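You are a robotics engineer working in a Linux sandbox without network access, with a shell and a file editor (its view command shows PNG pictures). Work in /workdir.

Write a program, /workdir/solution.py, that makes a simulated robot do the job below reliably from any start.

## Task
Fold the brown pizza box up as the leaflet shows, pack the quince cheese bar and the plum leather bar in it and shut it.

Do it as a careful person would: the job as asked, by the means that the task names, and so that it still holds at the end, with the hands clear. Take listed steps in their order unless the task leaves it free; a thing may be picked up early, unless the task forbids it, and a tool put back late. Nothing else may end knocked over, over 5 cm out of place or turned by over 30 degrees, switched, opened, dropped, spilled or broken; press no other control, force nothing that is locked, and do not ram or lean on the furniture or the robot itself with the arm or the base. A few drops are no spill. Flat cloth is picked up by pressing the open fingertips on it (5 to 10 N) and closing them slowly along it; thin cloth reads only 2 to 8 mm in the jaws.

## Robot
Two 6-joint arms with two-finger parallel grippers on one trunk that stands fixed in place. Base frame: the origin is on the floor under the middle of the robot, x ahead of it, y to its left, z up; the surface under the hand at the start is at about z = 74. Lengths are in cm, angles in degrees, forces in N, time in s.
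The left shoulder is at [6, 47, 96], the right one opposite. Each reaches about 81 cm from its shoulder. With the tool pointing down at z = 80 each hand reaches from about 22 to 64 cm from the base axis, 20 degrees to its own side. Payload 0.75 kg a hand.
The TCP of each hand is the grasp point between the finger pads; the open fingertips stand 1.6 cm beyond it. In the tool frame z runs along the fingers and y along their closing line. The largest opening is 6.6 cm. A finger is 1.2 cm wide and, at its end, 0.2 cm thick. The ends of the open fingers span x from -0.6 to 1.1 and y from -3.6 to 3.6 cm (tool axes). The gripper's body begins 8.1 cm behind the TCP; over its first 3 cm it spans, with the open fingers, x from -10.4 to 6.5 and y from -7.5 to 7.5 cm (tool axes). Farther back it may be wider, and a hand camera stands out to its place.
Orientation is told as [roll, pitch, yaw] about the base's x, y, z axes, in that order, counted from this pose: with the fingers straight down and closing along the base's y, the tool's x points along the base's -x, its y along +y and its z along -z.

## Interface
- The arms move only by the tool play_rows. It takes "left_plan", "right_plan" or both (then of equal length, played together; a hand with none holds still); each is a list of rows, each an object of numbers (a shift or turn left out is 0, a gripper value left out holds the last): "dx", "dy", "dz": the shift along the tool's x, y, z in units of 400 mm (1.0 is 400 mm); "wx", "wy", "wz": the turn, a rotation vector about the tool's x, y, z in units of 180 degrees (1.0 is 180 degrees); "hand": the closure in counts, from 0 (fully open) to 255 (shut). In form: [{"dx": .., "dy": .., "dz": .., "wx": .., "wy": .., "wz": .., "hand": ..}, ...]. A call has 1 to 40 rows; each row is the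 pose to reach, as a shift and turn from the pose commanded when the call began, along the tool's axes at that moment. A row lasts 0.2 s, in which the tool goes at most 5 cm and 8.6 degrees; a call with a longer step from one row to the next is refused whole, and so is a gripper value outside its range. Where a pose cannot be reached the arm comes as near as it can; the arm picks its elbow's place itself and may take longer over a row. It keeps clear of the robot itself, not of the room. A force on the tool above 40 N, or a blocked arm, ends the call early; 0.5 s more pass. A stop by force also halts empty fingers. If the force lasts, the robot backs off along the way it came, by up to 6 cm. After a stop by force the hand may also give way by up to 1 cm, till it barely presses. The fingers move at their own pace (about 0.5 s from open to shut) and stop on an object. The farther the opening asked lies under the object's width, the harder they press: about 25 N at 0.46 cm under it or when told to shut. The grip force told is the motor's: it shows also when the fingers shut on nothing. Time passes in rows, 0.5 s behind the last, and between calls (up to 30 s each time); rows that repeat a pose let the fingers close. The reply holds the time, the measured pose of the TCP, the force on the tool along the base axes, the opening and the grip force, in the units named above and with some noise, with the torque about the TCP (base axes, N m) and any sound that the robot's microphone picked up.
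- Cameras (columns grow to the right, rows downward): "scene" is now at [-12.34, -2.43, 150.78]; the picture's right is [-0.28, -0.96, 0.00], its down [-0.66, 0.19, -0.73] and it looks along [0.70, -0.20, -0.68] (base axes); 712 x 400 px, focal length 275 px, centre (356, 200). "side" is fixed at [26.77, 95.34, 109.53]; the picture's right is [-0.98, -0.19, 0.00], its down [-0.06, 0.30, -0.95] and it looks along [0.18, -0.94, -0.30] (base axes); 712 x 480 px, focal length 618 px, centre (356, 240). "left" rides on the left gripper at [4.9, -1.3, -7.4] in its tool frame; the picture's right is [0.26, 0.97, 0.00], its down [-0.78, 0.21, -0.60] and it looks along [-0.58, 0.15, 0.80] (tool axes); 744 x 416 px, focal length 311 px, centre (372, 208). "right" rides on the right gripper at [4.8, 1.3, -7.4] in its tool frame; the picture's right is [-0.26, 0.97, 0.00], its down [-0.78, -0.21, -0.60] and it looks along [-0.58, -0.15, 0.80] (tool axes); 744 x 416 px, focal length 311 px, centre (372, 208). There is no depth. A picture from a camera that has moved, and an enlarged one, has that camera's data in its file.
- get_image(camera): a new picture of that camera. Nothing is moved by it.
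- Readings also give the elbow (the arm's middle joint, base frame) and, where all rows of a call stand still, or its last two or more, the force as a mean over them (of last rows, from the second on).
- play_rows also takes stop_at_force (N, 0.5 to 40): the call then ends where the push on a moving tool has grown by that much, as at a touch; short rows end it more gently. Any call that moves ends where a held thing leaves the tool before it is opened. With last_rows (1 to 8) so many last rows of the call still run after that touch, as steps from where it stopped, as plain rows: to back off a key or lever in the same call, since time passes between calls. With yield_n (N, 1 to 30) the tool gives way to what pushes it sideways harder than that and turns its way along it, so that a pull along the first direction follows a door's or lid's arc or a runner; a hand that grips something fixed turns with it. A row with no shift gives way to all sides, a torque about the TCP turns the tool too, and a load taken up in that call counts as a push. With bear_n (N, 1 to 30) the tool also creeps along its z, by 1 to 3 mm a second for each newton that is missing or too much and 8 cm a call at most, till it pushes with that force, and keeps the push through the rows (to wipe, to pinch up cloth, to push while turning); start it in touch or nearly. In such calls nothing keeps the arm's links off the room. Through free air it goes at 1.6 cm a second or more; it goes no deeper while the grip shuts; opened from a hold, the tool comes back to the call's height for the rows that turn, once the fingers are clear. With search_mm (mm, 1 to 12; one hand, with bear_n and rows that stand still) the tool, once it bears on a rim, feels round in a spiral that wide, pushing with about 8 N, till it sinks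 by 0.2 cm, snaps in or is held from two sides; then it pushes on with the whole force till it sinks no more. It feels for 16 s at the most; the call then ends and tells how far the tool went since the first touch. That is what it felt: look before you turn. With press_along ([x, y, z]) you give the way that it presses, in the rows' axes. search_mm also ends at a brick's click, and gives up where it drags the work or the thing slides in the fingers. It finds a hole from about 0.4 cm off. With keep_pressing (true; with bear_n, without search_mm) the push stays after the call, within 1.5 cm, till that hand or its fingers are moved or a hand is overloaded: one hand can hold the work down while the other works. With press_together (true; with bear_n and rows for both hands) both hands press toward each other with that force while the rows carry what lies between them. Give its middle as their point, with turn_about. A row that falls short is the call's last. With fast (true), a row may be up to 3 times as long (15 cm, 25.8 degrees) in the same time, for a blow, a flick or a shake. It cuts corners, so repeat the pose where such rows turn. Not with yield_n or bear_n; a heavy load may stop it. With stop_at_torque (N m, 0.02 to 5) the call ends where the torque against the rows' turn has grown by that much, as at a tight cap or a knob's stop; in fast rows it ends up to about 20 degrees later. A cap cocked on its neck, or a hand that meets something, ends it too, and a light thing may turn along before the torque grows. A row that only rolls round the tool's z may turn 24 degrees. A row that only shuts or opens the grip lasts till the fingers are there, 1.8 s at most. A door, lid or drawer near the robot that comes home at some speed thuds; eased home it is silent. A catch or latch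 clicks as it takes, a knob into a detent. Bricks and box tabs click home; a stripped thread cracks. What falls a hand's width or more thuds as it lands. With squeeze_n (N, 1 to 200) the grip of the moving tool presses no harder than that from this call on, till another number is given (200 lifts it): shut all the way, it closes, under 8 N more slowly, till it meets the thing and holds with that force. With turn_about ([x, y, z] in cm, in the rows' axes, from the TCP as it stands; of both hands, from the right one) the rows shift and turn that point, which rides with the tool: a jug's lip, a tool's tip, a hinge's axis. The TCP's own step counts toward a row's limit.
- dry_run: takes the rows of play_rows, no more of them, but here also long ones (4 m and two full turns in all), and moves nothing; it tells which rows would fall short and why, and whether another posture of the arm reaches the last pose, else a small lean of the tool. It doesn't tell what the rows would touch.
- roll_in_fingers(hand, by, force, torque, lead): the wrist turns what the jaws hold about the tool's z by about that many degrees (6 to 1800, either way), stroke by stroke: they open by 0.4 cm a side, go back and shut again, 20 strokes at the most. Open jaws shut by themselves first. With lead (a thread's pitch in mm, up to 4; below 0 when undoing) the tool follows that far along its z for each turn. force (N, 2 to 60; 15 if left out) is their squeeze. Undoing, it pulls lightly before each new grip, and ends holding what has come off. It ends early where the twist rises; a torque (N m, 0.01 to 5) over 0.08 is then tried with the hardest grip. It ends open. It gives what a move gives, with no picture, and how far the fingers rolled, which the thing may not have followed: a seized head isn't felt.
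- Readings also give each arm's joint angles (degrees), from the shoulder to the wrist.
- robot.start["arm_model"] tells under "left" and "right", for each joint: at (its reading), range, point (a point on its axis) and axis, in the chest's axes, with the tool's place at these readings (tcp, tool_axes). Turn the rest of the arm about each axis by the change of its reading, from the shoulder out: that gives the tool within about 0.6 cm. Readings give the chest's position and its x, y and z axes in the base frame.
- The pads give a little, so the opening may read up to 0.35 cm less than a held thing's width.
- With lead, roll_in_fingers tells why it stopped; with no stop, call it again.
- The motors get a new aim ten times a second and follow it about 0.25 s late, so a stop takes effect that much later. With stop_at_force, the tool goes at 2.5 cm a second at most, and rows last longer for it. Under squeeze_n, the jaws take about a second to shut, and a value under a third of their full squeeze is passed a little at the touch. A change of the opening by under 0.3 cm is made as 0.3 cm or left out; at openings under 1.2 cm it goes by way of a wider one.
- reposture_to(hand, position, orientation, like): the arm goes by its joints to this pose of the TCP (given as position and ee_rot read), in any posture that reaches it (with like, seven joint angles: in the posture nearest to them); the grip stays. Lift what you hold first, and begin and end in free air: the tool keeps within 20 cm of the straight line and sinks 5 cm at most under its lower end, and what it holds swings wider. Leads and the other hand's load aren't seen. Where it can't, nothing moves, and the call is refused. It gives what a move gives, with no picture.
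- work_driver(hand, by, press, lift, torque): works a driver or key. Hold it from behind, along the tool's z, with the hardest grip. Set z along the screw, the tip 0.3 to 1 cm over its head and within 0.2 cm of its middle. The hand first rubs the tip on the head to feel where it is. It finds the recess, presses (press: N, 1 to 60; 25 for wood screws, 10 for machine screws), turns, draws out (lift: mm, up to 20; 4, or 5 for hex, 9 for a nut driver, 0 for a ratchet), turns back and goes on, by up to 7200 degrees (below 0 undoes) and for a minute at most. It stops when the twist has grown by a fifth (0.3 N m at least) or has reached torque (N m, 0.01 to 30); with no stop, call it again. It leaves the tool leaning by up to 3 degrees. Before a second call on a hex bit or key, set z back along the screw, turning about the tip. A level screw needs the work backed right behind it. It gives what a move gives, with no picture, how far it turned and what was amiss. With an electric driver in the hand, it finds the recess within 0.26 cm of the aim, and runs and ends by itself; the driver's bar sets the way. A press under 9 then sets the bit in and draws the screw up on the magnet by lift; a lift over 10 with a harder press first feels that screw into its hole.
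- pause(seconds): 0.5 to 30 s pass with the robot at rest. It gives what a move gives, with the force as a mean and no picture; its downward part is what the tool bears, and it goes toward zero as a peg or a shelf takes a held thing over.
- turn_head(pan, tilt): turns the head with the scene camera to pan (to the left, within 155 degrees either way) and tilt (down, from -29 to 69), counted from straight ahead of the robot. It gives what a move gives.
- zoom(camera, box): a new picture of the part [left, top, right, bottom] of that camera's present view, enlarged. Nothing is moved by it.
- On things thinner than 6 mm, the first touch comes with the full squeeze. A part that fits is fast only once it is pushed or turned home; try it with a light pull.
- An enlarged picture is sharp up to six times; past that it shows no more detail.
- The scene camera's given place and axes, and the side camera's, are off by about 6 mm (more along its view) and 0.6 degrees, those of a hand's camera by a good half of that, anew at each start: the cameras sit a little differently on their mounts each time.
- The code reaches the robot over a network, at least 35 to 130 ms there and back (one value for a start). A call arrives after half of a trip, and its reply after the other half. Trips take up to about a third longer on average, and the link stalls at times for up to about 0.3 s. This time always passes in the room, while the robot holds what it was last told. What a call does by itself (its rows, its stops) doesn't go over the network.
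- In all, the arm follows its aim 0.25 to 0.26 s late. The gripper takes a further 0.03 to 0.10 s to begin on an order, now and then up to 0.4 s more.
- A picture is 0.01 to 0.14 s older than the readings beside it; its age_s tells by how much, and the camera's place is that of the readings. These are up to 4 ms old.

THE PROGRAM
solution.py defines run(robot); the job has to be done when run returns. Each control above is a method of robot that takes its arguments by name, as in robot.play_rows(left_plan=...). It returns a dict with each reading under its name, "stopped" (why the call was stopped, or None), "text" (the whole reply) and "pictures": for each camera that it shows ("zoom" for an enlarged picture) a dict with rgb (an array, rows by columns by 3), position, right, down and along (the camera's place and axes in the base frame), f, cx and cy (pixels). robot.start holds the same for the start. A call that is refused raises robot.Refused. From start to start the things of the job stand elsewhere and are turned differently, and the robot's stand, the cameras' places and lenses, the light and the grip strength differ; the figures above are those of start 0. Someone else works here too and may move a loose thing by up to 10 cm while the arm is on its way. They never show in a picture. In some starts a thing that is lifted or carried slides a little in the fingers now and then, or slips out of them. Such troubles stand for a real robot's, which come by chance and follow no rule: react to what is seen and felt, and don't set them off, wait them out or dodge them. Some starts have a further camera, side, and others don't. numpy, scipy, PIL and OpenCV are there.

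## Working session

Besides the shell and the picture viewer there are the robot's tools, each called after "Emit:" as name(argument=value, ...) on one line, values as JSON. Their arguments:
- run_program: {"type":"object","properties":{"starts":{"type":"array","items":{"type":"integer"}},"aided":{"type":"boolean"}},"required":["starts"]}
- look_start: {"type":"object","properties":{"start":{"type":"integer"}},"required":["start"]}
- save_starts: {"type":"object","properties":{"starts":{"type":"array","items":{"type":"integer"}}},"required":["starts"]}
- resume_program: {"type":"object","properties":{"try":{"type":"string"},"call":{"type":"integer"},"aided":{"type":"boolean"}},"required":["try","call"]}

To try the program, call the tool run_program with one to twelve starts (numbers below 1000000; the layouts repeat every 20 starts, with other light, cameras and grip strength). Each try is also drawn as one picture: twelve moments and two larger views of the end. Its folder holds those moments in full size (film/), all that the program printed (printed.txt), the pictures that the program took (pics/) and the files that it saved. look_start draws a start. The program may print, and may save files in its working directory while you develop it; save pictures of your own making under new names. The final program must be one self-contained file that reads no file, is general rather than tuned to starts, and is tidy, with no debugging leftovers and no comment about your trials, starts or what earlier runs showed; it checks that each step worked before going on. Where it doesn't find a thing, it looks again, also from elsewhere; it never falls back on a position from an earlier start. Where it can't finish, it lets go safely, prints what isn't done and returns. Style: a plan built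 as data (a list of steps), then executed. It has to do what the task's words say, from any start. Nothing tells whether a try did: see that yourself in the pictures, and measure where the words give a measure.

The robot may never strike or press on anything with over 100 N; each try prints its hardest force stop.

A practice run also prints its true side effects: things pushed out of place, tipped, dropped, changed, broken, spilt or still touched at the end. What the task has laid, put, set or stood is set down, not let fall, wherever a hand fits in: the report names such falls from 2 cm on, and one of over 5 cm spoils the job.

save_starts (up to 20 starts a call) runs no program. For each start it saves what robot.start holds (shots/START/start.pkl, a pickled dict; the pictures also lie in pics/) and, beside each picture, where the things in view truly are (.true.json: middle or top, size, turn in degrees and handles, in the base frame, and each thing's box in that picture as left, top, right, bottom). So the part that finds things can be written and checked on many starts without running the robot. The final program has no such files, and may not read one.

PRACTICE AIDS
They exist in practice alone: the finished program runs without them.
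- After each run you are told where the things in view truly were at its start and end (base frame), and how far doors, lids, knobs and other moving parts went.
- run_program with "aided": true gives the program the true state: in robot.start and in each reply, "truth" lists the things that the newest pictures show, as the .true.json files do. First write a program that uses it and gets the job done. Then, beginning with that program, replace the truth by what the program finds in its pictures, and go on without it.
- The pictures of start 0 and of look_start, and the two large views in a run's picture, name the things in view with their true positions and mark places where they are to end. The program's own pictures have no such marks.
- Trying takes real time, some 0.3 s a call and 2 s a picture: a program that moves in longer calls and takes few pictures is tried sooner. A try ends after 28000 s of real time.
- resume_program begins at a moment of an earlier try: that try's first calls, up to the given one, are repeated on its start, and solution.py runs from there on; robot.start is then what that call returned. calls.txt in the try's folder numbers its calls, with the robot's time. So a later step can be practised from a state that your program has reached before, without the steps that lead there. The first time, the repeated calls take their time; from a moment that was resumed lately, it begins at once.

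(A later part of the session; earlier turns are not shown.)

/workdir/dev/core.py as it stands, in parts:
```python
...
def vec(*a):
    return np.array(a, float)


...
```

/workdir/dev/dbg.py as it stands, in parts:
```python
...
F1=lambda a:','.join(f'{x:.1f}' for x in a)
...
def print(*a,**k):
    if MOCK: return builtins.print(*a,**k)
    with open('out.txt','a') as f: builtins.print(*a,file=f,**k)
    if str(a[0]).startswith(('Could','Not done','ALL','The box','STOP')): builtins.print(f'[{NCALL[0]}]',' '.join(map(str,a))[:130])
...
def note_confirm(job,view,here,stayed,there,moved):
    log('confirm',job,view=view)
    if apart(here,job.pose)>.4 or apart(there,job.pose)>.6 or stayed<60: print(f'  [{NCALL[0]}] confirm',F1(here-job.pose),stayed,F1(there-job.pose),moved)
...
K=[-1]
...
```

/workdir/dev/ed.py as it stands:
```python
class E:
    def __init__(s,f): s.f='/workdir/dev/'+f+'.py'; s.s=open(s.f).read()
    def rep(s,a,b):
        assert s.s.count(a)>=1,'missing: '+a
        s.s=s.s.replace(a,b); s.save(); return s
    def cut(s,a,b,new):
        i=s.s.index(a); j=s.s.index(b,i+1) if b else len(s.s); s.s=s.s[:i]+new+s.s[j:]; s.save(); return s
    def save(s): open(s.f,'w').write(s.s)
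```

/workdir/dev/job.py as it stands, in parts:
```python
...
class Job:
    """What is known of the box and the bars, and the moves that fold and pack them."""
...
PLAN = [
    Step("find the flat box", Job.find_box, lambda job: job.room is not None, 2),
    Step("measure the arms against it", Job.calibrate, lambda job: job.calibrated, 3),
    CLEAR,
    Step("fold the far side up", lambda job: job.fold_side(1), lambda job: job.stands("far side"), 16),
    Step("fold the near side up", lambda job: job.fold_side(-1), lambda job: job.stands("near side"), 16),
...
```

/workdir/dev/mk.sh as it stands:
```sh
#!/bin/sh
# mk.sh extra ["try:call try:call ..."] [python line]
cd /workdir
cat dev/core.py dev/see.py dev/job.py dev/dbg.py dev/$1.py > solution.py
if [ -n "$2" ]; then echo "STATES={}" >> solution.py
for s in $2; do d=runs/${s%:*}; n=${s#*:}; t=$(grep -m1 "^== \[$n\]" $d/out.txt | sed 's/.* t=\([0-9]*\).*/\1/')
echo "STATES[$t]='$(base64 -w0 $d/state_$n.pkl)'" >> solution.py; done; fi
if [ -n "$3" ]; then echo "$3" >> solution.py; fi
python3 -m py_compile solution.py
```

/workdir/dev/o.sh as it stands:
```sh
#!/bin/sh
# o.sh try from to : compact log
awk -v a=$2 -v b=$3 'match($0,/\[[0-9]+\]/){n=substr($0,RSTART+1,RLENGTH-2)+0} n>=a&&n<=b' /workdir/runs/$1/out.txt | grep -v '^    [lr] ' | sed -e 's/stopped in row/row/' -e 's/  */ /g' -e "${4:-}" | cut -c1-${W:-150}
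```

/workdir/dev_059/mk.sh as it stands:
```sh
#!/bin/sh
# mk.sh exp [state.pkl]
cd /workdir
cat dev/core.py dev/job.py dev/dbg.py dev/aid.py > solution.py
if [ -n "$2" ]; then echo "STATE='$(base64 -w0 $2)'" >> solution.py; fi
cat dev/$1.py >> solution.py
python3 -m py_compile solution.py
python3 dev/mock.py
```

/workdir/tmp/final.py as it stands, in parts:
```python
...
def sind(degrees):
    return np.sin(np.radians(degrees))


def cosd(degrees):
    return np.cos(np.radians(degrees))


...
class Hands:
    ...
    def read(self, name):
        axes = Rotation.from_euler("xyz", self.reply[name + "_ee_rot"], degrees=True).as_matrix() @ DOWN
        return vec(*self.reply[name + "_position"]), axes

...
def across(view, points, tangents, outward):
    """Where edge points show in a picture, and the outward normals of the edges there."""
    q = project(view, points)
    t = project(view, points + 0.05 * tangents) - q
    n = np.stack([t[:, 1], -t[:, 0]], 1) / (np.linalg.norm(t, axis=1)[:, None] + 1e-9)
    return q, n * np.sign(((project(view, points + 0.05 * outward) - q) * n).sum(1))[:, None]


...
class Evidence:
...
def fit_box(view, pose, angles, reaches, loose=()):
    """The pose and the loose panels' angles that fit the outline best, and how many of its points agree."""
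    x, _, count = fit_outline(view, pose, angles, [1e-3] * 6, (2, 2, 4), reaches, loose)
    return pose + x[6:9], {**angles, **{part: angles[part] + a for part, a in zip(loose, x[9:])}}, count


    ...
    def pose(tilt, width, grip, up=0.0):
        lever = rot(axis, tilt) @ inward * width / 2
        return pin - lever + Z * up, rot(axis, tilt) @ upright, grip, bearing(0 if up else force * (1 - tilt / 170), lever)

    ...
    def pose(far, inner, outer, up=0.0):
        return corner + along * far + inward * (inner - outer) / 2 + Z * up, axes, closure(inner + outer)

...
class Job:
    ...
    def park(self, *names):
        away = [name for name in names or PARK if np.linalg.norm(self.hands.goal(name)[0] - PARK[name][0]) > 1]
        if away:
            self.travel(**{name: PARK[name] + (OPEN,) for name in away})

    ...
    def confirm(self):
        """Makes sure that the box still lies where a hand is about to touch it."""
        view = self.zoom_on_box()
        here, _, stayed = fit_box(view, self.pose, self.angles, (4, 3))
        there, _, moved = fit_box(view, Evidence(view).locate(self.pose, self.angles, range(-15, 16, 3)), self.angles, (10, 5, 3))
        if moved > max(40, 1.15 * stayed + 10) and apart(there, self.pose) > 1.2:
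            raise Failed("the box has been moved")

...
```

```bash
cd /workdir; W=170 sh dev/o.sh 092_start79 70 84; echo; W=170 sh dev/o.sh 092_start79 650 682; echo; W=190 sh dev/o.sh 092_start67 66 90; grep -h "TEXT.*limit" runs/092_start*/out.txt | cut -c1-120
```

```text
 [77] carry r:e -0.3,-0.2,0.1 F -0,-2,7 o4.58 | @37.9,13.7 21 t0
 [78] TEXT row 5 (right hand): the held thing left
 [80] carry r:e -0.2,0.0,0.1 F 7,7,-5 o0.0 | @37.9,13.7 21 t0
Could not move the bars out of the way at this go: the quince cheese bar is not between the fingers
 [83] look 38.1,13.1,20.3 err -0.0,0.0,0.0 mis 0.000 
 bar q 33.8,-15.6,-63.0 0.85 true 33.9,-15.7,-63.8
 bar p 55.8,-14.0,-90.0 0.83 true 55.8,-14.4,88.2
== [84] move the bars out of the way t=107 | @37.9,13.7 21 t0
 bar q 34.0,-15.8,-63.0 0.83 true 33.9,-15.7,-63.8

 [653] look 35.0,-12.7,3.8 err 0.0,0.1,0.3 mis 0.000 WT=47(83) IW=101(96) LF=75 FFE=93(90)
 bar q 47.8,-35.2,-90.0 0.85 true 47.8,-35.4,-89.8
 bar p 55.8,-14.0,-90.0 0.83 true 55.8,-14.4,88.2
== [654] pack the quince cheese bar t=1224 | BW=6 FBE=91 FFE=90 FLW=93 FaS=89 FW=90 IW=96 LF=74 NBE=91 NFE=90 NLW=93 NS=89 WT=83 @35.2,-12.3 4 t0
 bar q 47.8,-35.6,-90.0 0.80 true 47.8,-35.4,-89.8
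 [659] carry r:e -0.2,0.3,-0.1 F 1,-1,5 o4.58 | BW=6 FBE=91 FFE=90 FLW=93 FaS=89 FW=90 IW=96 LF=74 NBE=91 NFE=90 NLW=93 NS=89 WT=83 @35.2,-12.3 4 t0
 [660] TEXT row 5 (right hand): the held thing left
 [662] carry r:e -0.2,0.5,-0.1 F 12,7,-7 o0.0 | BW=6 FBE=91 FFE=90 FLW=93 FaS=89 FW=90 IW=96 LF=74 NBE=91 NFE=90 NLW=93 NS=89 WT=83 @35.2,-12.3 4 t0
Could not pack the quince cheese bar at this go: the quince cheese bar is not between the fingers
 [666] look 35.0,-12.7,3.8 err 0.0,0.2,0.3 mis 0.000 WT=47(83) IW=101(96) FFE=93(90)
 bar q 47.4,-34.8,-90.0 0.84 true 47.5,-35.2,-90.8
 bar p 55.8,-14.0,-90.0 0.83 true 55.8,-14.4,88.2
== [667] pack the quince cheese bar t=1248 | BW=6 FBE=91 FFE=90 FLW=93 FaS=89 FW=90 IW=96 LF=74 NBE=91 NFE=90 NLW=93 NS=89 WT=83 @35.2,-12.3 4 t0
 [672] taken r:e -0.2,-0.1,0.1 F 1,0,6 o0.84 | BW=6 FBE=91 FFE=90 FLW=93 FaS=89 FW=90 IW=97 LF=74 NBE=91 NFE=90 NLW=93 NS=89 WT=83 @35.2,-12.4 4 t0
 [676] look 35.3,-12.3,6.4 err 0.1,0.1,0.4 mis 0.000 WT=47(83) IW=101(96) FFE=93(90)
 bar q 47.6,-35.2,-90.0 0.82 true 47.5,-35.2,-90.8
 [680] carry r:e -0.0,-0.1,0.0 F 2,-0,5 o4.58 | BW=6 FBE=91 FFE=90 FLW=93 FaS=89 FW=90 IW=96 LF=74 NBE=91 NFE=90 NLW=93 NS=89 WT=83 @35.5,-11.8 7 t0
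 [681] carry r:e -0.1,0.1,-0.1 F -10,-4,1 o4.58 | BW=6 FBE=91 FFE=90 FLW=93 FaS=89 FW=90 IW=96 LF=74 NBE=91 NFE=90 NLW=93 NS=89 WT=83 @35.5,-11.8 7 t0
 [682] carry r:e -0.3,0.0,0.2 F -9,-10,0 o4.58 | BW=6 FBE=91 FFE=90 FLW=93 FaS=89 FW=90 IW=96 LF=74 NBE=91 NFE=90 NLW=93 NS=89 WT=83 @35.5,-11.8 7 t0

 [68] look 40.1,-1.1,-13.5 err 0.0,0.0,-0.0 mis 0.000 
 bar q 22.2,-22.4,60.0 0.56 true 22.2,-22.5,59.2
 bar p 50.2,-33.2,0.0 0.85 true 49.9,-33.1,0.2
== [69] move the bars out of the way t=86 | @40.4,-0.6 -13 t0
 bar q 21.6,-23.0,60.0 0.76 true 22.2,-22.5,59.2
 [74] TEXT None right hand out of reach, approached as far as the arm can: row 4 (row 4: the arm would meet the robot's body; short by 1.2 cm and 0.0 degrees)
Could not move the bars out of the way at this go: a hand fell short of its place
 [79] look 40.1,-1.1,-13.5 err -0.0,0.0,0.0 mis 0.000 
 bar q 22.2,-22.4,60.0 0.56 true 22.2,-22.5,59.2
 bar p 50.2,-33.2,0.0 0.85 true 49.9,-33.1,0.2
== [80] move the bars out of the way t=105 | @40.4,-0.6 -13 t0
 bar q 21.6,-23.0,60.0 0.74 true 22.2,-22.5,59.2
 [86] carry r:e 0.1,0.1,0.0 F 4,5,5 o4.75 | @40.4,-0.6 -13 t0
 [87] carry r:e 0.2,0.1,-0.0 F 8,8,-8 o4.75 | @40.4,-0.6 -13 t0
 [88] carry r:e 0.2,0.1,0.0 F 9,4,-8 o4.75 | @40.4,-0.6 -13 t0
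 [89] put r:e 0.3,-0.0,0.1 F -2,-0,5 o4.75 | @40.4,-0.6 -13 t0
  [158] TEXT stopped in row 2 (left hand): the force on the tool passed its limit at 40 N (the readings are from 
  [154] TEXT stopped in row 3 (left hand): the force on the tool passed its limit at 40 N (the readings are from 
  [245] TEXT stopped in row 9 (left hand): the force on the tool passed its limit at 40 N (the readings are from 
  [238] TEXT stopped in row 9 (left hand): the force on the tool passed its limit at 40 N (the readings are from 
  [121] TEXT stopped in row 2 (left hand): the force on the tool passed its limit at 40 N (the readings are from 
  [127] TEXT stopped in row 2 (left hand): the force on the tool passed its limit at 40 N (the readings are from 
  [550] TEXT stopped in row 8 (left hand): the force on the tool passed its limit at 40 N (the readings are from 
```

```bash
cd /workdir; ls -d runs/0[6-9]*_start* | wc -l; grep -l "has been moved" runs/*/out.txt; echo; grep -h "^Could not" runs/08[15]_*/out.txt runs/092_*/out.txt | sed 's/at this go//' | cut -c1-110 | sort | uniq -c | sort -rn | head -20; grep -c "confirm" runs/092_*/out.txt; grep -h "confirm" runs/092_*/out.txt | head -30
```

```text
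101
runs/064_start3/out.txt
runs/066_start0/out.txt
runs/066_start12/out.txt
runs/066_start3/out.txt
runs/074_start4/out.txt

      6 Could not roll the front wall over the ears and lock its tabs : stopped in row 2 (right hand): the force on th
      3 Could not pack the quince cheese bar : the quince cheese bar is not between the fingers
      2 Could not move the bars out of the way : the quince cheese bar is not between the fingers
      2 Could not fold the near side up : stopped (right hand): the held thing left the tool; the commanded pose is no
      2 Could not fold the far side up : stopped (left hand): the held thing left the tool; the commanded pose is now 
      1 Could not move the bars out of the way : a hand fell short of its place
      1 Could not fold the near side up : stopped in row 4 (right hand): the force on the tool passed its limit at 47 
      1 Could not fold the near side up : stopped in row 30 (right hand): the force on the tool passed its limit at 40
      1 Could not fold the near side up : stopped in row 29 (right hand): the force on the tool passed its limit at 40
runs/092_start60/out.txt:0
runs/092_start62/out.txt:0
runs/092_start64/out.txt:1
runs/092_start65/out.txt:1
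runs/092_start67/out.txt:1
runs/092_start70/out.txt:0
runs/092_start73/out.txt:0
runs/092_start74/out.txt:0
runs/092_start76/out.txt:0
runs/092_start77/out.txt:0
runs/092_start78/out.txt:0
runs/092_start79/out.txt:0
  [138] confirm -0.2,-0.2,1.0 146 -0.2,-0.2,1.0 148
  [192] confirm 0.0,-0.0,0.0 87 -2.3,4.1,14.7 7
  [160] confirm -0.0,-0.1,0.0 122 1.2,-0.0,2.4 60
```

```bash
cd /workdir; export OMP_NUM_THREADS=1 OPENBLAS_NUM_THREADS=1; python3 - <<'E'
import sys; sys.path.insert(0,'/workdir/dev')
from ed import E
E('job').rep("""            self.bars[name] = place
        (above, take""","""            self.bars[name] = place
        self.confirm()
        (above, take""").rep("here, _, stayed = fit_box(view, self.pose, self.angles, (4, 3))","stayed = fit_box(view, self.pose, self.angles, (4, 3))[2]").rep("note_confirm(self, view, here, stayed, there, moved)","note_confirm(self, view, self.pose, stayed, there, moved)")
E('core').rep("q0, n0 = across(mount, points, tangents, outward)","n0 = across(mount, points, tangents, outward)[1]")
E
cat > dev/x2.py <<'E'
_bring=Job.bring
def bring(self,station):
    _bring(self,station)
    key=('x',K[0]); self.goes[key]+=1
    rng=np.random.default_rng(int(abs(self.gauge[1][0])*1000)+K[0])
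    if self.goes[key]==1 and rng.random()<0.4:
        old=self.pose.copy(); a=rng.uniform(20,130); d=rng.uniform(5,10)
        off=vec(d*cosd(a)*0.7,d*sind(a),rng.uniform(-15,15))
        print('Could: MOVE',F1(off),PLAN[K[0]].what)
        try: (self.shift if self.locked else self.drag)(old+off); self.park()
        finally: self.pose=old
Job.bring=bring
E
sh dev/mk.sh x2; timeout 500 python3 dev/mock.py 3 2>&1 | tail -12 | cut -c1-150
```

```text
  File "solution.py", line 1778, in <lambda>
    Step("fold the far side up", lambda job: job.fold_side(1), lambda job: job.stands("far side"), 16),
  File "solution.py", line 1357, in fold_side
    self.bring(part if self.angles[part] < STEEP else part + ", over")
  File "solution.py", line 1920, in bring
    rng=np.random.default_rng(int(abs(self.gauge[1][0])*1000)+K[0])
AttributeError: 'Job' object has no attribute 'gauge'

3 plays 57 FAILED
```

```bash
cd /workdir; export OMP_NUM_THREADS=1 OPENBLAS_NUM_THREADS=1; sed -i 's/int(abs(self.gauge\[1\]\[0\])\*1000)/int(abs(self.scene_error[0])*1e6)/' dev/x2.py; sh dev/mk.sh x2; timeout 500 python3 dev/mock.py 3 2>&1 | tail -12 | cut -c1-150
```

```text
  File "solution.py", line 1925, in bring
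    try: (self.shift if self.locked else self.drag)(old+off); self.park()
  File "/workdir/dev/mock.py", line 80, in g
    def g(job,*a): f(job,*a); after(job,*a)
  File "/workdir/dev/mock.py", line 84, in jit
    def jit(job,t): job.pose=t+JIT*[l for p,l in G['STATIONS'].values() if (p==t).all() or 1 and np.allclose(p,t)][0]*rng.choice([-.98,.98],3)
IndexError: list index out of range

3 plays 64 FAILED
   Could: MOVE 4.4,6.5,2.5 fold the far side up
```

Emit:
run_program(starts=[101,108,115], aided=true)

```text
start 101: the program ran to its end; ended at 1481 s after 753 calls; force stops 3, the hardest at 58 N; side effects: none; picture: runs/094_start101/film.png
truly, at the start (base frame, cm): brown pizza box middle [28.3, 23.7, 74.1], turned 15.0 degrees; quince cheese bar middle [32.9, -3.7, 74.8], turned -55.0 degrees; brown pizza box inside top [28.2, 23.9, 74.3], turned 15.0 degrees; plum leather bar middle [44.8, -9.4, 74.8], turned 150.0 degrees; brown pizza box right back ear middle [36.1, 37.4, 74.1], turned to 0.0 degrees (shut 90.0, open 0.0); brown pizza box inner wall middle [32.9, 6.3, 74.1], turned to -0.0 degrees (shut 90.0, open 0.0); brown pizza box right lid wing middle [32.0, 48.5, 74.1], turned to 0.0 degrees (shut 90.0, open 0.0); brown pizza box wall top middle [32.1, 9.4, 74.1], turned to -0.0 degrees (shut 90.0, open 0.0); brown pizza box right side middle [39.0, 26.6, 74.1], turned to -0.0 degrees (shut 90.0, open 0.0); brown pizza box front wall middle [31.3, 12.5, 74.1], turned to -0.0 degrees (shut 90.0, open 0.0); brown pizza box back wall middle [25.3, 34.9, 74.1], turned to -0.0 degrees (shut 90.0, open 0.0); brown pizza box lid middle [22.5, 45.6, 74.1], turned to -0.0 degrees (shut 90.0, open 0.0); brown pizza box right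 front ear middle [41.9, 15.7, 74.1], turned to -0.0 degrees (shut 90.0, open 0.0); brown pizza box left front ear middle [20.5, 10.0, 74.1], turned to -0.0 degrees (shut 90.0, open 0.0); brown pizza box lid flap middle [19.8, 55.8, 74.1], turned to 0.0 degrees (shut 90.0, open 0.0); pizza box leaflet middle [66.3, 21.5, 87.3], turned -87.0 degrees
truly, at the end (base frame, cm): brown pizza box middle [39.2, -14.2, 74.1], turned -5.0 degrees; quince cheese bar middle [56.4, -25.3, 74.8], turned 0.0 degrees; brown pizza box inside top [39.3, -14.0, 74.3], turned -5.0 degrees; plum leather bar middle [56.5, -12.3, 74.8], turned -180.0 degrees; brown pizza box inner wall middle [38.1, -27.2, 79.5], turned to 57.2 degrees (shut 90.0, open 0.0); brown pizza box wall top middle [38.0, -28.3, 76.6], turned to 37.6 degrees (shut 90.0, open 0.0); brown pizza box left front ear middle [33.1, -22.1, 77.2], turned to 86.8 degrees (shut 90.0, open 0.0); brown pizza box front wall middle [38.2, -25.5, 75.2], turned to 21.8 degrees (shut 90.0, open 0.0); brown pizza box right front ear middle [43.8, -23.0, 77.2], turned to 88.1 degrees (shut 90.0, open 0.0); brown pizza box lid flap middle [42.2, 18.3, 79.5], turned to 10.1 degrees (shut 90.0, open 0.0); brown pizza box left side middle [31.0, -13.4, 77.1], turned to 86.7 degrees (shut 90.0, open 0.0); brown pizza box right side middle [47.5, -14.9, 77.1], turned to 86.6 degrees (shut 90.0, open 0.0); brown pizza box left lid wing middle [31.4, 9.3, 77.1], turned to 0.1 degrees (shut 90.0, open 0.0); brown pizza box lid middle [41.2, 8.1, 77.0], turned to -1.5 degrees (shut 90.0, open 0.0); brown pizza box left back ear middle [34.6, -5.4, 77.2], turned to 90.7 degrees (shut 90.0, open 0.0); brown pizza box right back ear middle [45.3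, -6.4, 77.2], turned to 91.4 degrees (shut 90.0, open 0.0)
truly, parts that move: brown pizza box right back ear turns from 90 (shut) to 0 (open) degrees: 0 at the start, -34.8 to 172 on the way, 91.4 at the end; brown pizza box inner wall turns from 90 (shut) to 0 (open) degrees: -0 at the start, -0 to 123.3 on the way, 57.2 at the end; brown pizza box right lid wing turns from 90 (shut) to 0 (open) degrees: 0 at the start, 0 to 0.1 on the way, 0.1 at the end; brown pizza box wall top turns from 90 (shut) to 0 (open) degrees: -0 at the start, -0.3 to 79.5 on the way, 37.6 at the end; brown pizza box right side turns from 90 (shut) to 0 (open) degrees: -0 at the start, -0 to 151.3 on the way, 86.6 at the end; brown pizza box front wall turns from 90 (shut) to 0 (open) degrees: -0 at the start, -4.5 to 91.3 on the way, 21.8 at the end; brown pizza box back wall turns from 90 (shut) to 0 (open) degrees: -0 at the start, -2.4 to 14 on the way, 12.7 at the end; brown pizza box lid turns from 90 (shut) to 0 (open) degrees: -0 at the start, -2.5 to 9.7 on the way, -1.5 at the end
[98] Could: MOVE 2.2,6.0,2.5 fold the far side up
[112] Could not fold the far side up at this go: the box has been moved
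[270] Could: MOVE -3.5,7.8,2.8 fold the near side up
[285] Could not fold the near side up at this go: the box has been moved
[462] Could: MOVE 3.2,2.5,-5.4 lift the end of the inner wall
[473] Could not lift the end of the inner wall at this go: the box has been moved
[561] Could: MOVE 3.3,6.8,10.0 roll the front wall over the ears and lock its tabs
[574] Could not roll the front wall over the ears and lock its tabs at this go: the box has been moved
[634] Could: MOVE 0.1,7.0,14.4 fold the back wall up
[647] Could not fold the back wall up at this go: the box has been moved
[719] Could not fold the near wing at this go: stopped in row 4 (right hand): the force on the tool passed its limit at 58 N (the readin
[728] Could not fold the near wing at this go: stopped in row 4 (right hand): the force on the tool passed its limit at 48 N (the readin
[738] Could not fold the near wing at this go: the front wall is not between the fingers
[749] Could not fold the near wing at this go: the front wall is not between the fingers
[753] Not done: fold the near wing; fold the far wing; fold the flap; pack the quince cheese bar; pack the plum leather bar; shut the li

start 108: the program ran to its end; ended at 1306 s after 673 calls; force stops 1, the hardest at 40 N; side effects: none; picture: runs/094_start108/film.png
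truly, at the start (base frame, cm): brown pizza box middle [26.9, 13.7, 74.1], turned 16.0 degrees; quince cheese bar middle [39.1, -27.9, 74.8], turned 62.0 degrees; brown pizza box inside top [26.8, 13.9, 74.3], turned 16.0 degrees; plum leather bar middle [40.9, -17.2, 74.8], turned -83.0 degrees; brown pizza box right side middle [37.5, 16.7, 74.1], turned to -0.0 degrees (shut 90.0, open 0.0); brown pizza box right front ear middle [40.5, 5.9, 74.1], turned to -0.0 degrees (shut 90.0, open 0.0); brown pizza box front wall middle [30.0, 2.6, 74.1], turned to -0.0 degrees (shut 90.0, open 0.0); brown pizza box wall top middle [30.9, -0.5, 74.1], turned to -0.0 degrees (shut 90.0, open 0.0); brown pizza box inner wall middle [31.7, -3.6, 74.1], turned to -0.0 degrees (shut 90.0, open 0.0); brown pizza box left side middle [16.2, 10.8, 74.1], turned to -0.0 degrees (shut 90.0, open 0.0); brown pizza box left front ear middle [19.3, -0.1, 74.1], turned to -0.0 degrees (shut 90.0, open 0.0); brown pizza box right back ear middle [34.5, 27.6, 74.1], turned to 0.0 degrees (shut 90.0, open 0.0); brown pizza box back wall middle [23.8, 24.9, 74.1], turned to -0.0 degrees (shut 90.0, open 0.0); brown pizza box left back ear middle [13.2, 21.6, 74.1], turned to 0.0 degrees (shut 90.0, open 0.0); pizza box leaflet middle [66.2, 7.8, 87.3], turned -82.0 degrees; brown pizza box lid middle [20.8, 35.5, 74.1], turned to 0.0 degrees (shut 90.0, open 0.0)
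truly, at the end (base frame, cm): brown pizza box middle [35.7, -12.4, 74.1], turned 6.0 degrees; quince cheese bar middle [38.7, -11.9, 75.1], turned 5.0 degrees; brown pizza box inside top [35.7, -12.3, 74.3], turned 6.0 degrees; plum leather bar middle [32.9, -12.5, 75.1], turned 6.0 degrees; brown pizza box wall top middle [36.5, -20.7, 80.0], turned to 82.4 degrees (shut 90.0, open 0.0); brown pizza box left front ear middle [31.3, -21.3, 77.1], turned to 89.6 degrees (shut 90.0, open 0.0); brown pizza box front wall middle [36.6, -21.1, 77.1], turned to 89.6 degrees (shut 90.0, open 0.0); brown pizza box lid flap middle [36.5, -19.9, 77.6], turned to 88.2 degrees (shut 90.0, open 0.0); brown pizza box inner wall middle [36.5, -20.4, 77.2], turned to 96.8 degrees (shut 90.0, open 0.0); brown pizza box right front ear middle [41.7, -20.2, 77.1], turned to 89.6 degrees (shut 90.0, open 0.0); brown pizza box lid middle [35.6, -11.7, 80.0], turned to 91.7 degrees (shut 90.0, open 0.0); brown pizza box left lid wing middle [28.1, -12.9, 77.7], turned to 92.5 degrees (shut 90.0, open 0.0); brown pizza box left side middle [27.6, -13.3, 77.1], turned to 89.6 degrees (shut 90.0, open 0.0); brown pizza box right lid wing middle [43.2, -11.3, 77.7], turned to 92.1 degrees (shut 90.0, open 0.0); brown pizza box right side middle [43.8, -11.6, 77.1], turned to 89.6 degrees (shut 90.0, open 0.0); brown pizza box left back ear middle [29.7, -4.8, 77.1], turned to 91.9 degrees (shut 90.0, open 0.0)
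truly, parts that move: brown pizza box right side turns from 90 (shut) to 0 (open) degrees: -0 at the start, -0 to 150.7 on the way, 89.6 at the end; brown pizza box right front ear turns from 90 (shut) to 0 (open) degrees: -0 at the start, -32.3 to 172 on the way, 89.6 at the end; brown pizza box front wall turns from 90 (shut) to 0 (open) degrees: -0 at the start, -1.9 to 90.4 on the way, 89.6 at the end; brown pizza box wall top turns from 90 (shut) to 0 (open) degrees: -0 at the start, -0.3 to 96.3 on the way, 82.4 at the end; brown pizza box inner wall turns from 90 (shut) to 0 (open) degrees: -0 at the start, -0 to 108.2 on the way, 96.8 at the end; brown pizza box left side turns from 90 (shut) to 0 (open) degrees: -0 at the start, -0 to 149.8 on the way, 89.6 at the end; brown pizza box left front ear turns from 90 (shut) to 0 (open) degrees: -0 at the start, -29.1 to 172 on the way, 89.6 at the end; brown pizza box right back ear turns from 90 (shut) to 0 (open) degrees: 0 at the start, -32.6 to 172 on the way, 91.8 at the end
[343] Could: MOVE 2.3,3.8,10.3 lift the end of the inner wall
[358] Could not lift the end of the inner wall at this go: the box has been moved
[521] Could: MOVE 3.1,3.4,-10.8 fold the far wing
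[532] Could not fold the far wing at this go: the box has been moved
[593] Could: MOVE 3.8,4.8,12.4 pack the quince cheese bar
[608] Could not pack the quince cheese bar at this go: the box has been moved
[673] The box is folded, packed and shut.

start 115: the program ran to its end; ended at 1381 s after 707 calls; force stops 1, the hardest at 40 N; side effects: none; picture: runs/094_start115/film.png
truly, at the start (base frame, cm): brown pizza box middle [36.3, 11.7, 74.1], turned 7.0 degrees; quince cheese bar middle [29.8, -12.3, 74.8], turned -104.0 degrees; brown pizza box inside top [36.3, 11.9, 74.3], turned 7.0 degrees; plum leather bar middle [49.9, -21.0, 74.8], turned 31.0 degrees; brown pizza box left side middle [25.3, 10.3, 74.1], turned to -0.0 degrees (shut 90.0, open 0.0); brown pizza box front wall middle [37.8, 0.3, 74.1], turned to -0.0 degrees (shut 90.0, open 0.0); brown pizza box left front ear middle [26.8, -0.8, 74.1], turned to -0.0 degrees (shut 90.0, open 0.0); brown pizza box wall top middle [38.2, -3.0, 74.1], turned to -0.0 degrees (shut 90.0, open 0.0); brown pizza box right side middle [47.3, 13.2, 74.1], turned to -0.0 degrees (shut 90.0, open 0.0); brown pizza box back wall middle [34.8, 23.2, 74.1], turned to -0.0 degrees (shut 90.0, open 0.0); brown pizza box inner wall middle [38.6, -6.1, 74.1], turned to -0.0 degrees (shut 90.0, open 0.0); brown pizza box left back ear middle [23.9, 21.5, 74.1], turned to 0.0 degrees (shut 90.0, open 0.0); brown pizza box right front ear middle [48.7, 2.0, 74.1], turned to -0.0 degrees (shut 90.0, open 0.0); brown pizza box right back ear middle [45.8, 24.3, 74.1], turned to 0.0 degrees (shut 90.0, open 0.0); pizza box leaflet middle [62.9, 16.6, 87.3], turned -75.0 degrees; brown pizza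 box lid middle [33.4, 34.2, 74.1], turned to 0.0 degrees (shut 90.0, open 0.0)
truly, at the end (base frame, cm): brown pizza box middle [35.6, -12.1, 74.1], turned 5.0 degrees; quince cheese bar middle [38.8, -11.8, 75.1], turned 6.0 degrees; brown pizza box inside top [35.6, -11.9, 74.3], turned 5.0 degrees; plum leather bar middle [32.8, -12.3, 75.1], turned 5.0 degrees; brown pizza box wall top middle [36.4, -20.4, 80.0], turned to 84.2 degrees (shut 90.0, open 0.0); brown pizza box left front ear middle [31.2, -20.8, 77.1], turned to 89.6 degrees (shut 90.0, open 0.0); brown pizza box front wall middle [36.4, -20.7, 77.1], turned to 89.5 degrees (shut 90.0, open 0.0); brown pizza box inner wall middle [36.3, -20.0, 77.2], turned to 95.0 degrees (shut 90.0, open 0.0); brown pizza box lid flap middle [36.3, -19.6, 77.4], turned to 87.5 degrees (shut 90.0, open 0.0); brown pizza box right front ear middle [41.6, -19.9, 77.1], turned to 89.6 degrees (shut 90.0, open 0.0); brown pizza box lid middle [35.6, -11.4, 79.9], turned to 92.3 degrees (shut 90.0, open 0.0); brown pizza box left lid wing middle [28.1, -12.4, 77.6], turned to 92.9 degrees (shut 90.0, open 0.0); brown pizza box left side middle [27.5, -12.8, 77.1], turned to 89.6 degrees (shut 90.0, open 0.0); brown pizza box right lid wing middle [43.0, -11.0, 77.6], turned to 95.9 degrees (shut 90.0, open 0.0); brown pizza box right side middle [43.8, -11.3, 77.1], turned to 89.6 degrees (shut 90.0, open 0.0); brown pizza box left back ear middle [29.7, -4.3, 77.1], turned to 91.3 degrees (shut 90.0, open 0.0)
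truly, parts that move: brown pizza box left side turns from 90 (shut) to 0 (open) degrees: -0 at the start, -0 to 150.3 on the way, 89.6 at the end; brown pizza box front wall turns from 90 (shut) to 0 (open) degrees: -0 at the start, -1.6 to 90.4 on the way, 89.5 at the end; brown pizza box left front ear turns from 90 (shut) to 0 (open) degrees: -0 at the start, -31.3 to 172 on the way, 89.6 at the end; brown pizza box wall top turns from 90 (shut) to 0 (open) degrees: -0 at the start, -0.3 to 97 on the way, 84.2 at the end; brown pizza box right side turns from 90 (shut) to 0 (open) degrees: -0 at the start, -0 to 153.4 on the way, 89.6 at the end; brown pizza box back wall turns from 90 (shut) to 0 (open) degrees: -0 at the start, -2.7 to 90.5 on the way, 88 at the end; brown pizza box inner wall turns from 90 (shut) to 0 (open) degrees: -0 at the start, -0 to 100.7 on the way, 95 at the end; brown pizza box left back ear turns from 90 (shut) to 0 (open) degrees: 0 at the start, -31.5 to 172 on the way, 91.3 at the end
[241] Could not fold the near side up at this go: stopped (right hand): the held thing left the tool; the commanded pose is now the meas
[352] Could: MOVE -3.4,8.5,7.4 lift the end of the inner wall
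[369] Could not lift the end of the inner wall at this go: the box has been moved
[498] Could: MOVE 1.0,8.6,13.6 fold the near wing
[510] Could not fold the near wing at this go: the box has been moved
[658] Could: MOVE -0.1,9.6,2.5 shut the lid
[669] Could not shut the lid at this go: the box has been moved
[707] The box is folded, packed and shut.
```

```bash
cd /workdir; W=200 sh dev/o.sh 094_start101 574 725 | sed 's/FBE=[0-9]* //; s/NBE=[0-9]* //'
```

```text
 [574] confirm 0.0,0.0,0.0 12 3.2,5.9,7.0 251
Could not roll the front wall over the ears and lock its tabs at this go: the box has been moved
 [578] look 38.1,6.7,6.4 err 0.0,0.1,0.2 mis 0.000 
 [579] look 38.1,6.7,6.4 err 0.0,0.1,0.2 mis 0.000 
== [579] roll the front wall over the ears and lock its tabs t=1106 | FFE=92 FaS=86 IW=16 NFE=92 NS=80 @38.4,6.6 6 t0
 [585] dragged l:e -0.3,-0.0,0.0 F -5,6,7 o6.59 r:e 0.1,-0.3,-0.0 F 8,7,4 o6.53 | FFE=92 FaS=86 IW=16 NFE=92 NS=80 @35.9,1.4 1 t0
 [589] look 35.7,1.6,1.2 err 0.0,0.2,0.1 mis 0.000 
 [600] risen r:e 0.4,0.2,0.8 F -5,-7,16 o2.73 | FFE=104 FaS=86 FW=91 IW=71 NFE=94 NS=81 WT=33 @35.8,1.7 1 t0
 [604] tucked r:e 0.5,0.3,1.3 F -8,-11,15 o2.73 | FFE=92 FaS=86 FW=90 IW=107 NFE=92 NS=85 WT=36 @35.8,1.7 1 t0
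 [605] pinched r:e 0.6,0.4,1.4 F -2,-5,15 o0.84 | FFE=90 FaS=87 FW=90 IW=123 NFE=90 NS=87 WT=56 @35.9,1.8 1 t0
 [607] rock -3 r:e 0.7,0.6,1.3 F -7,-10,23 o0.8 | FFE=90 FaS=88 FW=90 IW=119 NFE=90 NS=88 WT=60 @36.0,2.0 1 t0
 [608] rock -9 r:e 0.7,0.6,1.2 F -7,-13,24 o0.9 | FFE=90 FaS=88 FW=90 IW=119 NFE=90 NS=88 WT=61 @36.0,2.0 1 t0
 [610] rock -3 r:e 0.7,0.7,1.2 F -4,-9,25 o0.8 | FFE=90 FaS=88 FW=90 IW=119 NFE=90 NS=88 WT=61 @36.0,2.1 0 t0
 [611] rock -9 r:e 0.7,0.6,1.1 F -6,-10,24 o0.88 | FFE=90 FaS=88 FW=90 IW=118 NFE=90 NS=88 WT=61 @36.0,2.1 0 t0
 [613] rock -3 r:e 0.7,0.6,1.1 F -7,-10,30 o0.8 | FFE=90 FaS=88 FW=90 IW=119 NFE=90 NS=88 WT=61 @36.0,2.1 0 t0
 [614] rock -9 r:e 0.7,0.6,1.0 F -8,-14,31 o0.88 | FFE=90 FaS=88 FW=90 IW=118 NFE=90 NS=88 WT=62 @36.0,2.1 0 t0
 [616] beside r:e -0.0,0.2,0.1 F -11,-12,2 o1.01 | FFE=90 FaS=88 FW=90 IW=120 NFE=90 NS=88 WT=58 @36.8,1.5 2 t0
 [623] ridge l:e -0.1,-0.0,-0.0 F -6,13,3 o0.0 r:e 0.0,0.2,0.1 F -6,-6,4 o0.99 | FFE=90 FaS=88 FW=90 IW=119 NFE=90 NS=88 WT=59 @36.8,1.6 2 t0
 [624] TEXT row 3 (right hand): the held thing left
 [626] ridge l:e -0.1,-0.0,0.0 F 3,-8,12 o0.0 r:e -0.0,0.1,-0.2 F 8,11,0 o0.92 | FFE=90 FaS=88 FW=90 IW=117 NFE=90 NS=88 WT=62 @36.8,1.6 2 t0
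 [627] ridge l:e -0.1,0.0,0.0 F 6,-13,19 o0.0 r:e -0.0,0.1,-0.2 F 6,8,-1 o0.94 | FFE=90 FaS=88 FW=90 IW=107 NFE=90 NS=88 WT=74 @36.9,1.6 2 t0
 [628] TEXT None heard: click, click
 [628] ridge l:e -0.2,0.1,0.0 F 1,5,22 o0.0 r:e -0.0,0.1,-0.2 F 5,8,-0 o0.94 | FFE=90 FaS=89 FW=90 IW=101 NFE=90 NS=89 WT=80 @36.8,1.6 1 t0
 [631] pressed r:e -0.0,0.0,0.1 F 10,15,-6 o1.85 | FFE=90 FaS=89 FW=90 IW=101 NFE=90 NS=89 WT=78 @36.8,1.5 1 t0
 [634] look 36.5,1.6,1.5 err 0.0,0.2,0.1 mis 0.000 FW=90 WT=42(78) IW=66(101) FFE=93(90) NFE=93(90)
== [634] fold the back wall up t=1217 | FFE=90 FaS=89 FW=90 IW=101 NFE=90 NS=89 WT=78 @36.8,1.5 1 t0
Could: MOVE 0.1,7.0,14.4 fold the back wall up
 [639] taken r:e 0.1,-0.3,-0.0 F 2,2,6 o0.84 | FFE=90 FaS=89 FW=90 IW=102 NFE=90 NS=89 WT=78 @36.9,1.2 1 t0
 [647] confirm 0.0,0.0,0.0 18 0.1,6.9,13.9 224
Could not fold the back wall up at this go: the box has been moved
 [650] look 36.6,8.5,15.4 err 0.0,0.1,0.2 mis 0.000 WT=40(77) IW=66(102) FFE=93(90) NFE=93(90)
 [651] look 36.6,8.5,15.4 err 0.0,0.1,0.1 mis 0.000 WT=41(77) IW=66(102) FFE=93(90) NFE=93(90)
== [651] fold the back wall up t=1257 | FFE=90 FaS=89 FW=90 IW=102 NFE=90 NS=89 WT=77 @36.9,8.3 15 t0
 [659] taken r:e -0.1,-0.0,-0.0 F -9,-12,4 o0.84 | FFE=90 FaS=89 FW=90 IW=103 NFE=90 NS=89 WT=77 @36.9,8.4 15 t0
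 [663] look 35.2,0.7,-0.2 err 0.0,0.2,0.2 mis 0.000 WT=39(76) IW=67(103) FFE=93(90) NFE=93(90)
 [667] taken r:e -0.0,-0.0,0.1 F -2,-3,5 o0.84 | FFE=90 FaS=89 FW=90 IW=104 NFE=90 NS=89 WT=76 @35.5,0.5 0 t0
 [670] on flap l:e 0.2,-0.1,0.0 F 3,0,1 o0.65 | FFE=90 FaS=89 FW=90 IW=105 LF=16 NFE=90 NS=89 WT=75 @35.5,0.3 0 t11
 [672] back up l:e 0.2,0.2,0.1 F -9,14,-5 o0.21 | FFE=90 FaS=89 FW=90 IW=105 L=10 NFE=90 NS=89 WT=75 @35.4,0.8 0 t1
 [677] look 35.0,1.0,-0.3 err 0.0,0.2,0.3 mis 0.000 WT=38(74) IW=67(105) BW=14 L=-3 LF=10 FFE=93(90) NS=91(89) NFE=93(90)
 bar q 56.2,-25.2,-90.0 0.80 true 56.1,-25.3,-90.0
 bar p 56.2,-12.0,-90.0 0.83 true 56.2,-12.3,-90.0
== [678] fold the near wing t=1327 | BW=13 FFE=90 FaS=89 FW=90 IW=105 LF=10 NFE=90 NS=89 WT=74 @35.3,0.8 0 t0
 [683] taken r:e -0.2,-0.2,-0.1 F 6,8,7 o0.82 | BW=12 FFE=90 FaS=89 FW=90 IW=106 LF=10 NFE=90 NS=89 WT=74 @35.3,0.7 0 t0
 [687] look 38.1,-14.7,-4.7 err -0.0,0.3,0.2 mis 0.000 WT=41(73) IW=66(106) FFE=93(90) NFE=93(90)
 [691] taken r:e -0.1,0.0,-0.1 F 2,-1,5 o0.82 | BW=12 FFE=90 FaS=88 FW=90 IW=107 LF=10 NFE=90 NS=88 WT=73 @38.4,-14.8 -5 t0
 [697] under l:e -0.1,0.1,-0.1 F -4,6,5 o6.59 | BW=12 FFE=90 FaS=88 FW=90 IW=107 LF=10 NFE=90 NS=88 WT=73 @38.5,-14.8 -5 t0
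 [704] at 128 l:e 1.0,0.6,-0.5 F -3,2,2 o0.8 r:e -0.1,-0.4,-0.1 F 4,7,19 o5.0 | BW=9 FFE=88 FaS=87 FW=87 IW=70 LF=10 NFE=88 NS=87 WT=55 @37.9,-19.0 -5 t9
 [707] over l:e -0.3,0.3,-0.3 F -7,4,5 o0.0 | BW=9 FFE=88 FaS=87 FW=87 IW=70 LF=10 NFE=88 NS=87 WT=55 @37.9,-19.0 -5 t9
 [712] look 37.6,-18.9,-4.7 err -0.0,0.3,0.4 mis 0.000 FW=81(52) WT=40(44) IW=66(70) FFE=93(88) NFE=93(88) NLW=-4(0)
 [713] look 37.6,-18.9,-4.7 err -0.0,0.3,0.4 mis 0.000 FW=81(52) IW=67(70) FFE=93(88) NFE=93(88) NLW=-4(0)
== [713] fold the near wing t=1403 | BW=8 FFE=88 FaS=87 FW=52 IW=70 LF=10 NFE=88 NS=87 WT=44 @37.9,-19.2 -5 t0
 [718] TEXT row 4 (right hand): the force on the tool passed its limit at 58 N (the readings are from
 [718] at stop r:e 0.6,0.2,3.4 F 2,-0,-3 o3.7 | BW=8 FFE=87 FaS=90 FW=42 IW=66 LF=10 NFE=87 NS=90 WT=56 @38.6,-18.5 -4 t0
Could not fold the near wing at this go: row 4 (right hand): the force on the tool passed its limit at 58 N (the readings are from after the stop); the commanded pose is now the measured one
 [723] look 38.2,-18.2,-4.8 err 0.0,0.3,0.3 mis 0.000 FW=72(42) IW=65(69) LF=7(10) FFE=93(87) NFE=93(87) NLW=-4(0)
== [723] fold the near wing t=1416 | BW=8 FFE=87 FaS=87 FW=42 IW=69 LF=10 NFE=87 NS=87 WT=46 @38.5,-18.5 -5 t0
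```

```bash
cd /workdir; for d in runs/085_* runs/092_* runs/094_* runs/081_*; do python3 - $d <<'E'
import sys,re
L=open(sys.argv[1]+'/out.txt').read().split('\n')
on=False; out=[]; ridge=any(' ridge ' in l for l in L); rocks=sum(' rock ' in l for l in L)
for l in L:
    if 'click' in l: on=True
    if on and re.search(r'== \[|taken',l):
        m=re.search(r'WT=(\d+)',l.split('|')[-1])
        if m and (not out or out[-1]!=m[1]): out.append(m[1])
if on: print(sys.argv[1][5:],'ridge' if ridge else '     ',rocks,' '.join(out))
E
done; W=200 sh dev/o.sh 094_start101 690 708 >/dev/null; grep -n "" runs/094_start101/calls.txt | sed -n '696,708p' | cut -c1-220
```

```text
085_start41       1 80 82 83 82 83 82 83
085_start43       1 81 83 84 85 84 85
085_start46       1 80 81 83 84 83 84 85 84 85 84 85
085_start47       1 80 81 83 84 83 84 83 84
085_start48       2 81 83 82 83 82 83 82 83 82 83
085_start49       1 80 81 83 84 85
085_start51       2 80 81 83 84 83 84 83 84 83 84 83 84
085_start52       1 79 80 81 82 81 82 81
085_start55       1 80 82 83 82 83 84
085_start56       2 80 81 82 81 82 81
085_start57       1 80 82 83 84 83 84
092_start60       2 80 81 82 83 82 83
092_start62       6 79 80 79 78 79 78 79 78 79
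092_start64       1 81 82 83 84 83 84 85 84 85 84 85
092_start65       1 80 81 82 83 84 83 84 83 84 83 84
092_start67       2 80 81 82
092_start70       0 80 81 82 81 82
092_start73       1 80 82 83 84 83 84
092_start74       2 80 81 82 83 82 83 84
092_start76       2 81 83 84 83 84 83
092_start77       2 80 82 83 84 83 84 83 84
092_start78       2 80 81 83 84 83 84 83 84
092_start79       1 80 81 82 83 82 83 82 83 84
094_start101 ridge 6 78 77 76 74 73 44 46 38
094_start108       2 80 81 82 83 82 83 82 83
094_start115       1 80 81 83 84 85 84 85 84 85 84 85
081_start22       3 79 80 79 80 79
081_start25       2 80 82 83 82 83 84
081_start30       2 80 81 82
081_start33       3 80 81 84 83 84 83 84
081_start34       3 80 81 82 83 82 83 82 83
081_start38       2 80 81 82 81 82
696:696 1368.5 s play_rows
697:697 1369.9 s play_rows
698:698 1370.8 s play_rows
699:699 1372.6 s play_rows
700:700 1373.4 s play_rows
701:701 1377.2 s play_rows
702:702 1378.5 s play_rows
703:703 1381.7 s play_rows
704:704 1388.2 s play_rows
705:705 1389.2 s play_rows
706:706 1391.6 s play_rows
707:707 1392.6 s play_rows
708:708 1395.8 s play_rows
```

```bash
cd /workdir; W=200 sh dev/o.sh 092_start62 400 470 | sed 's/FBE=[0-9]* //; s/NBE=[0-9]* //; s/FFE=[0-9]* //; s/NFE=[0-9]* //' | grep -A14 risen; echo; W=200 sh dev/o.sh 092_start60 400 470 | sed 's/FBE=[0-9]* //; s/NBE=[0-9]* //; s/FFE=[0-9]* //; s/NFE=[0-9]* //' | grep -A10 risen
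```

```text
 [432] risen r:e 0.4,-0.3,-0.1 F -7,-6,9 o2.75 | FaS=89 FW=88 IW=34 NS=89 WT=93 @36.0,0.8 0 t0
 [436] tucked r:e 0.2,-0.1,0.1 F -9,-10,5 o2.74 | FaS=90 FW=89 IW=55 NS=90 WT=97 @36.0,0.6 0 t0
 [437] pinched r:e 0.1,0.4,0.5 F -1,-0,8 o2.23 | FaS=90 FW=89 IW=70 NS=90 WT=93 @36.0,0.5 0 t0
 [439] rock -3 r:e 0.3,-0.1,0.3 F -9,-12,7 o0.86 | FaS=89 FW=90 IW=106 NS=90 WT=75 @36.2,0.6 0 t0
 [440] TEXT None heard: click, click
 [440] rock -9 r:e 0.4,-0.1,0.3 F -9,-15,20 o1.01 | FaS=89 FW=90 IW=101 NS=90 WT=80 @36.2,0.6 0 t0
 [444] look 36.4,1.1,0.7 err 0.0,0.1,-0.0 mis 0.000 FW=90 WT=80 IW=101 FFE=94(90) NFE=93(90)
== [444] fold the back wall up t=847 | FaS=89 FW=90 IW=100 NS=90 WT=80 @36.2,0.6 0 t0
 [452] taken r:e -0.0,0.1,-0.2 F 3,3,5 o0.85 | FaS=89 FW=90 IW=100 NS=90 WT=80 @36.2,0.8 0 t0
 [455] on flap l:e -0.1,-0.1,0.0 F 1,-0,1 o0.31 | FaS=89 FW=90 IW=100 LF=24 NS=90 WT=80 @36.1,0.4 0 t10
 [457] back up l:e -0.1,0.1,-0.0 F -10,14,-5 o0.25 | FaS=89 FW=90 IW=99 L=9 NS=90 WT=81 @36.0,0.7 -1 t1
```

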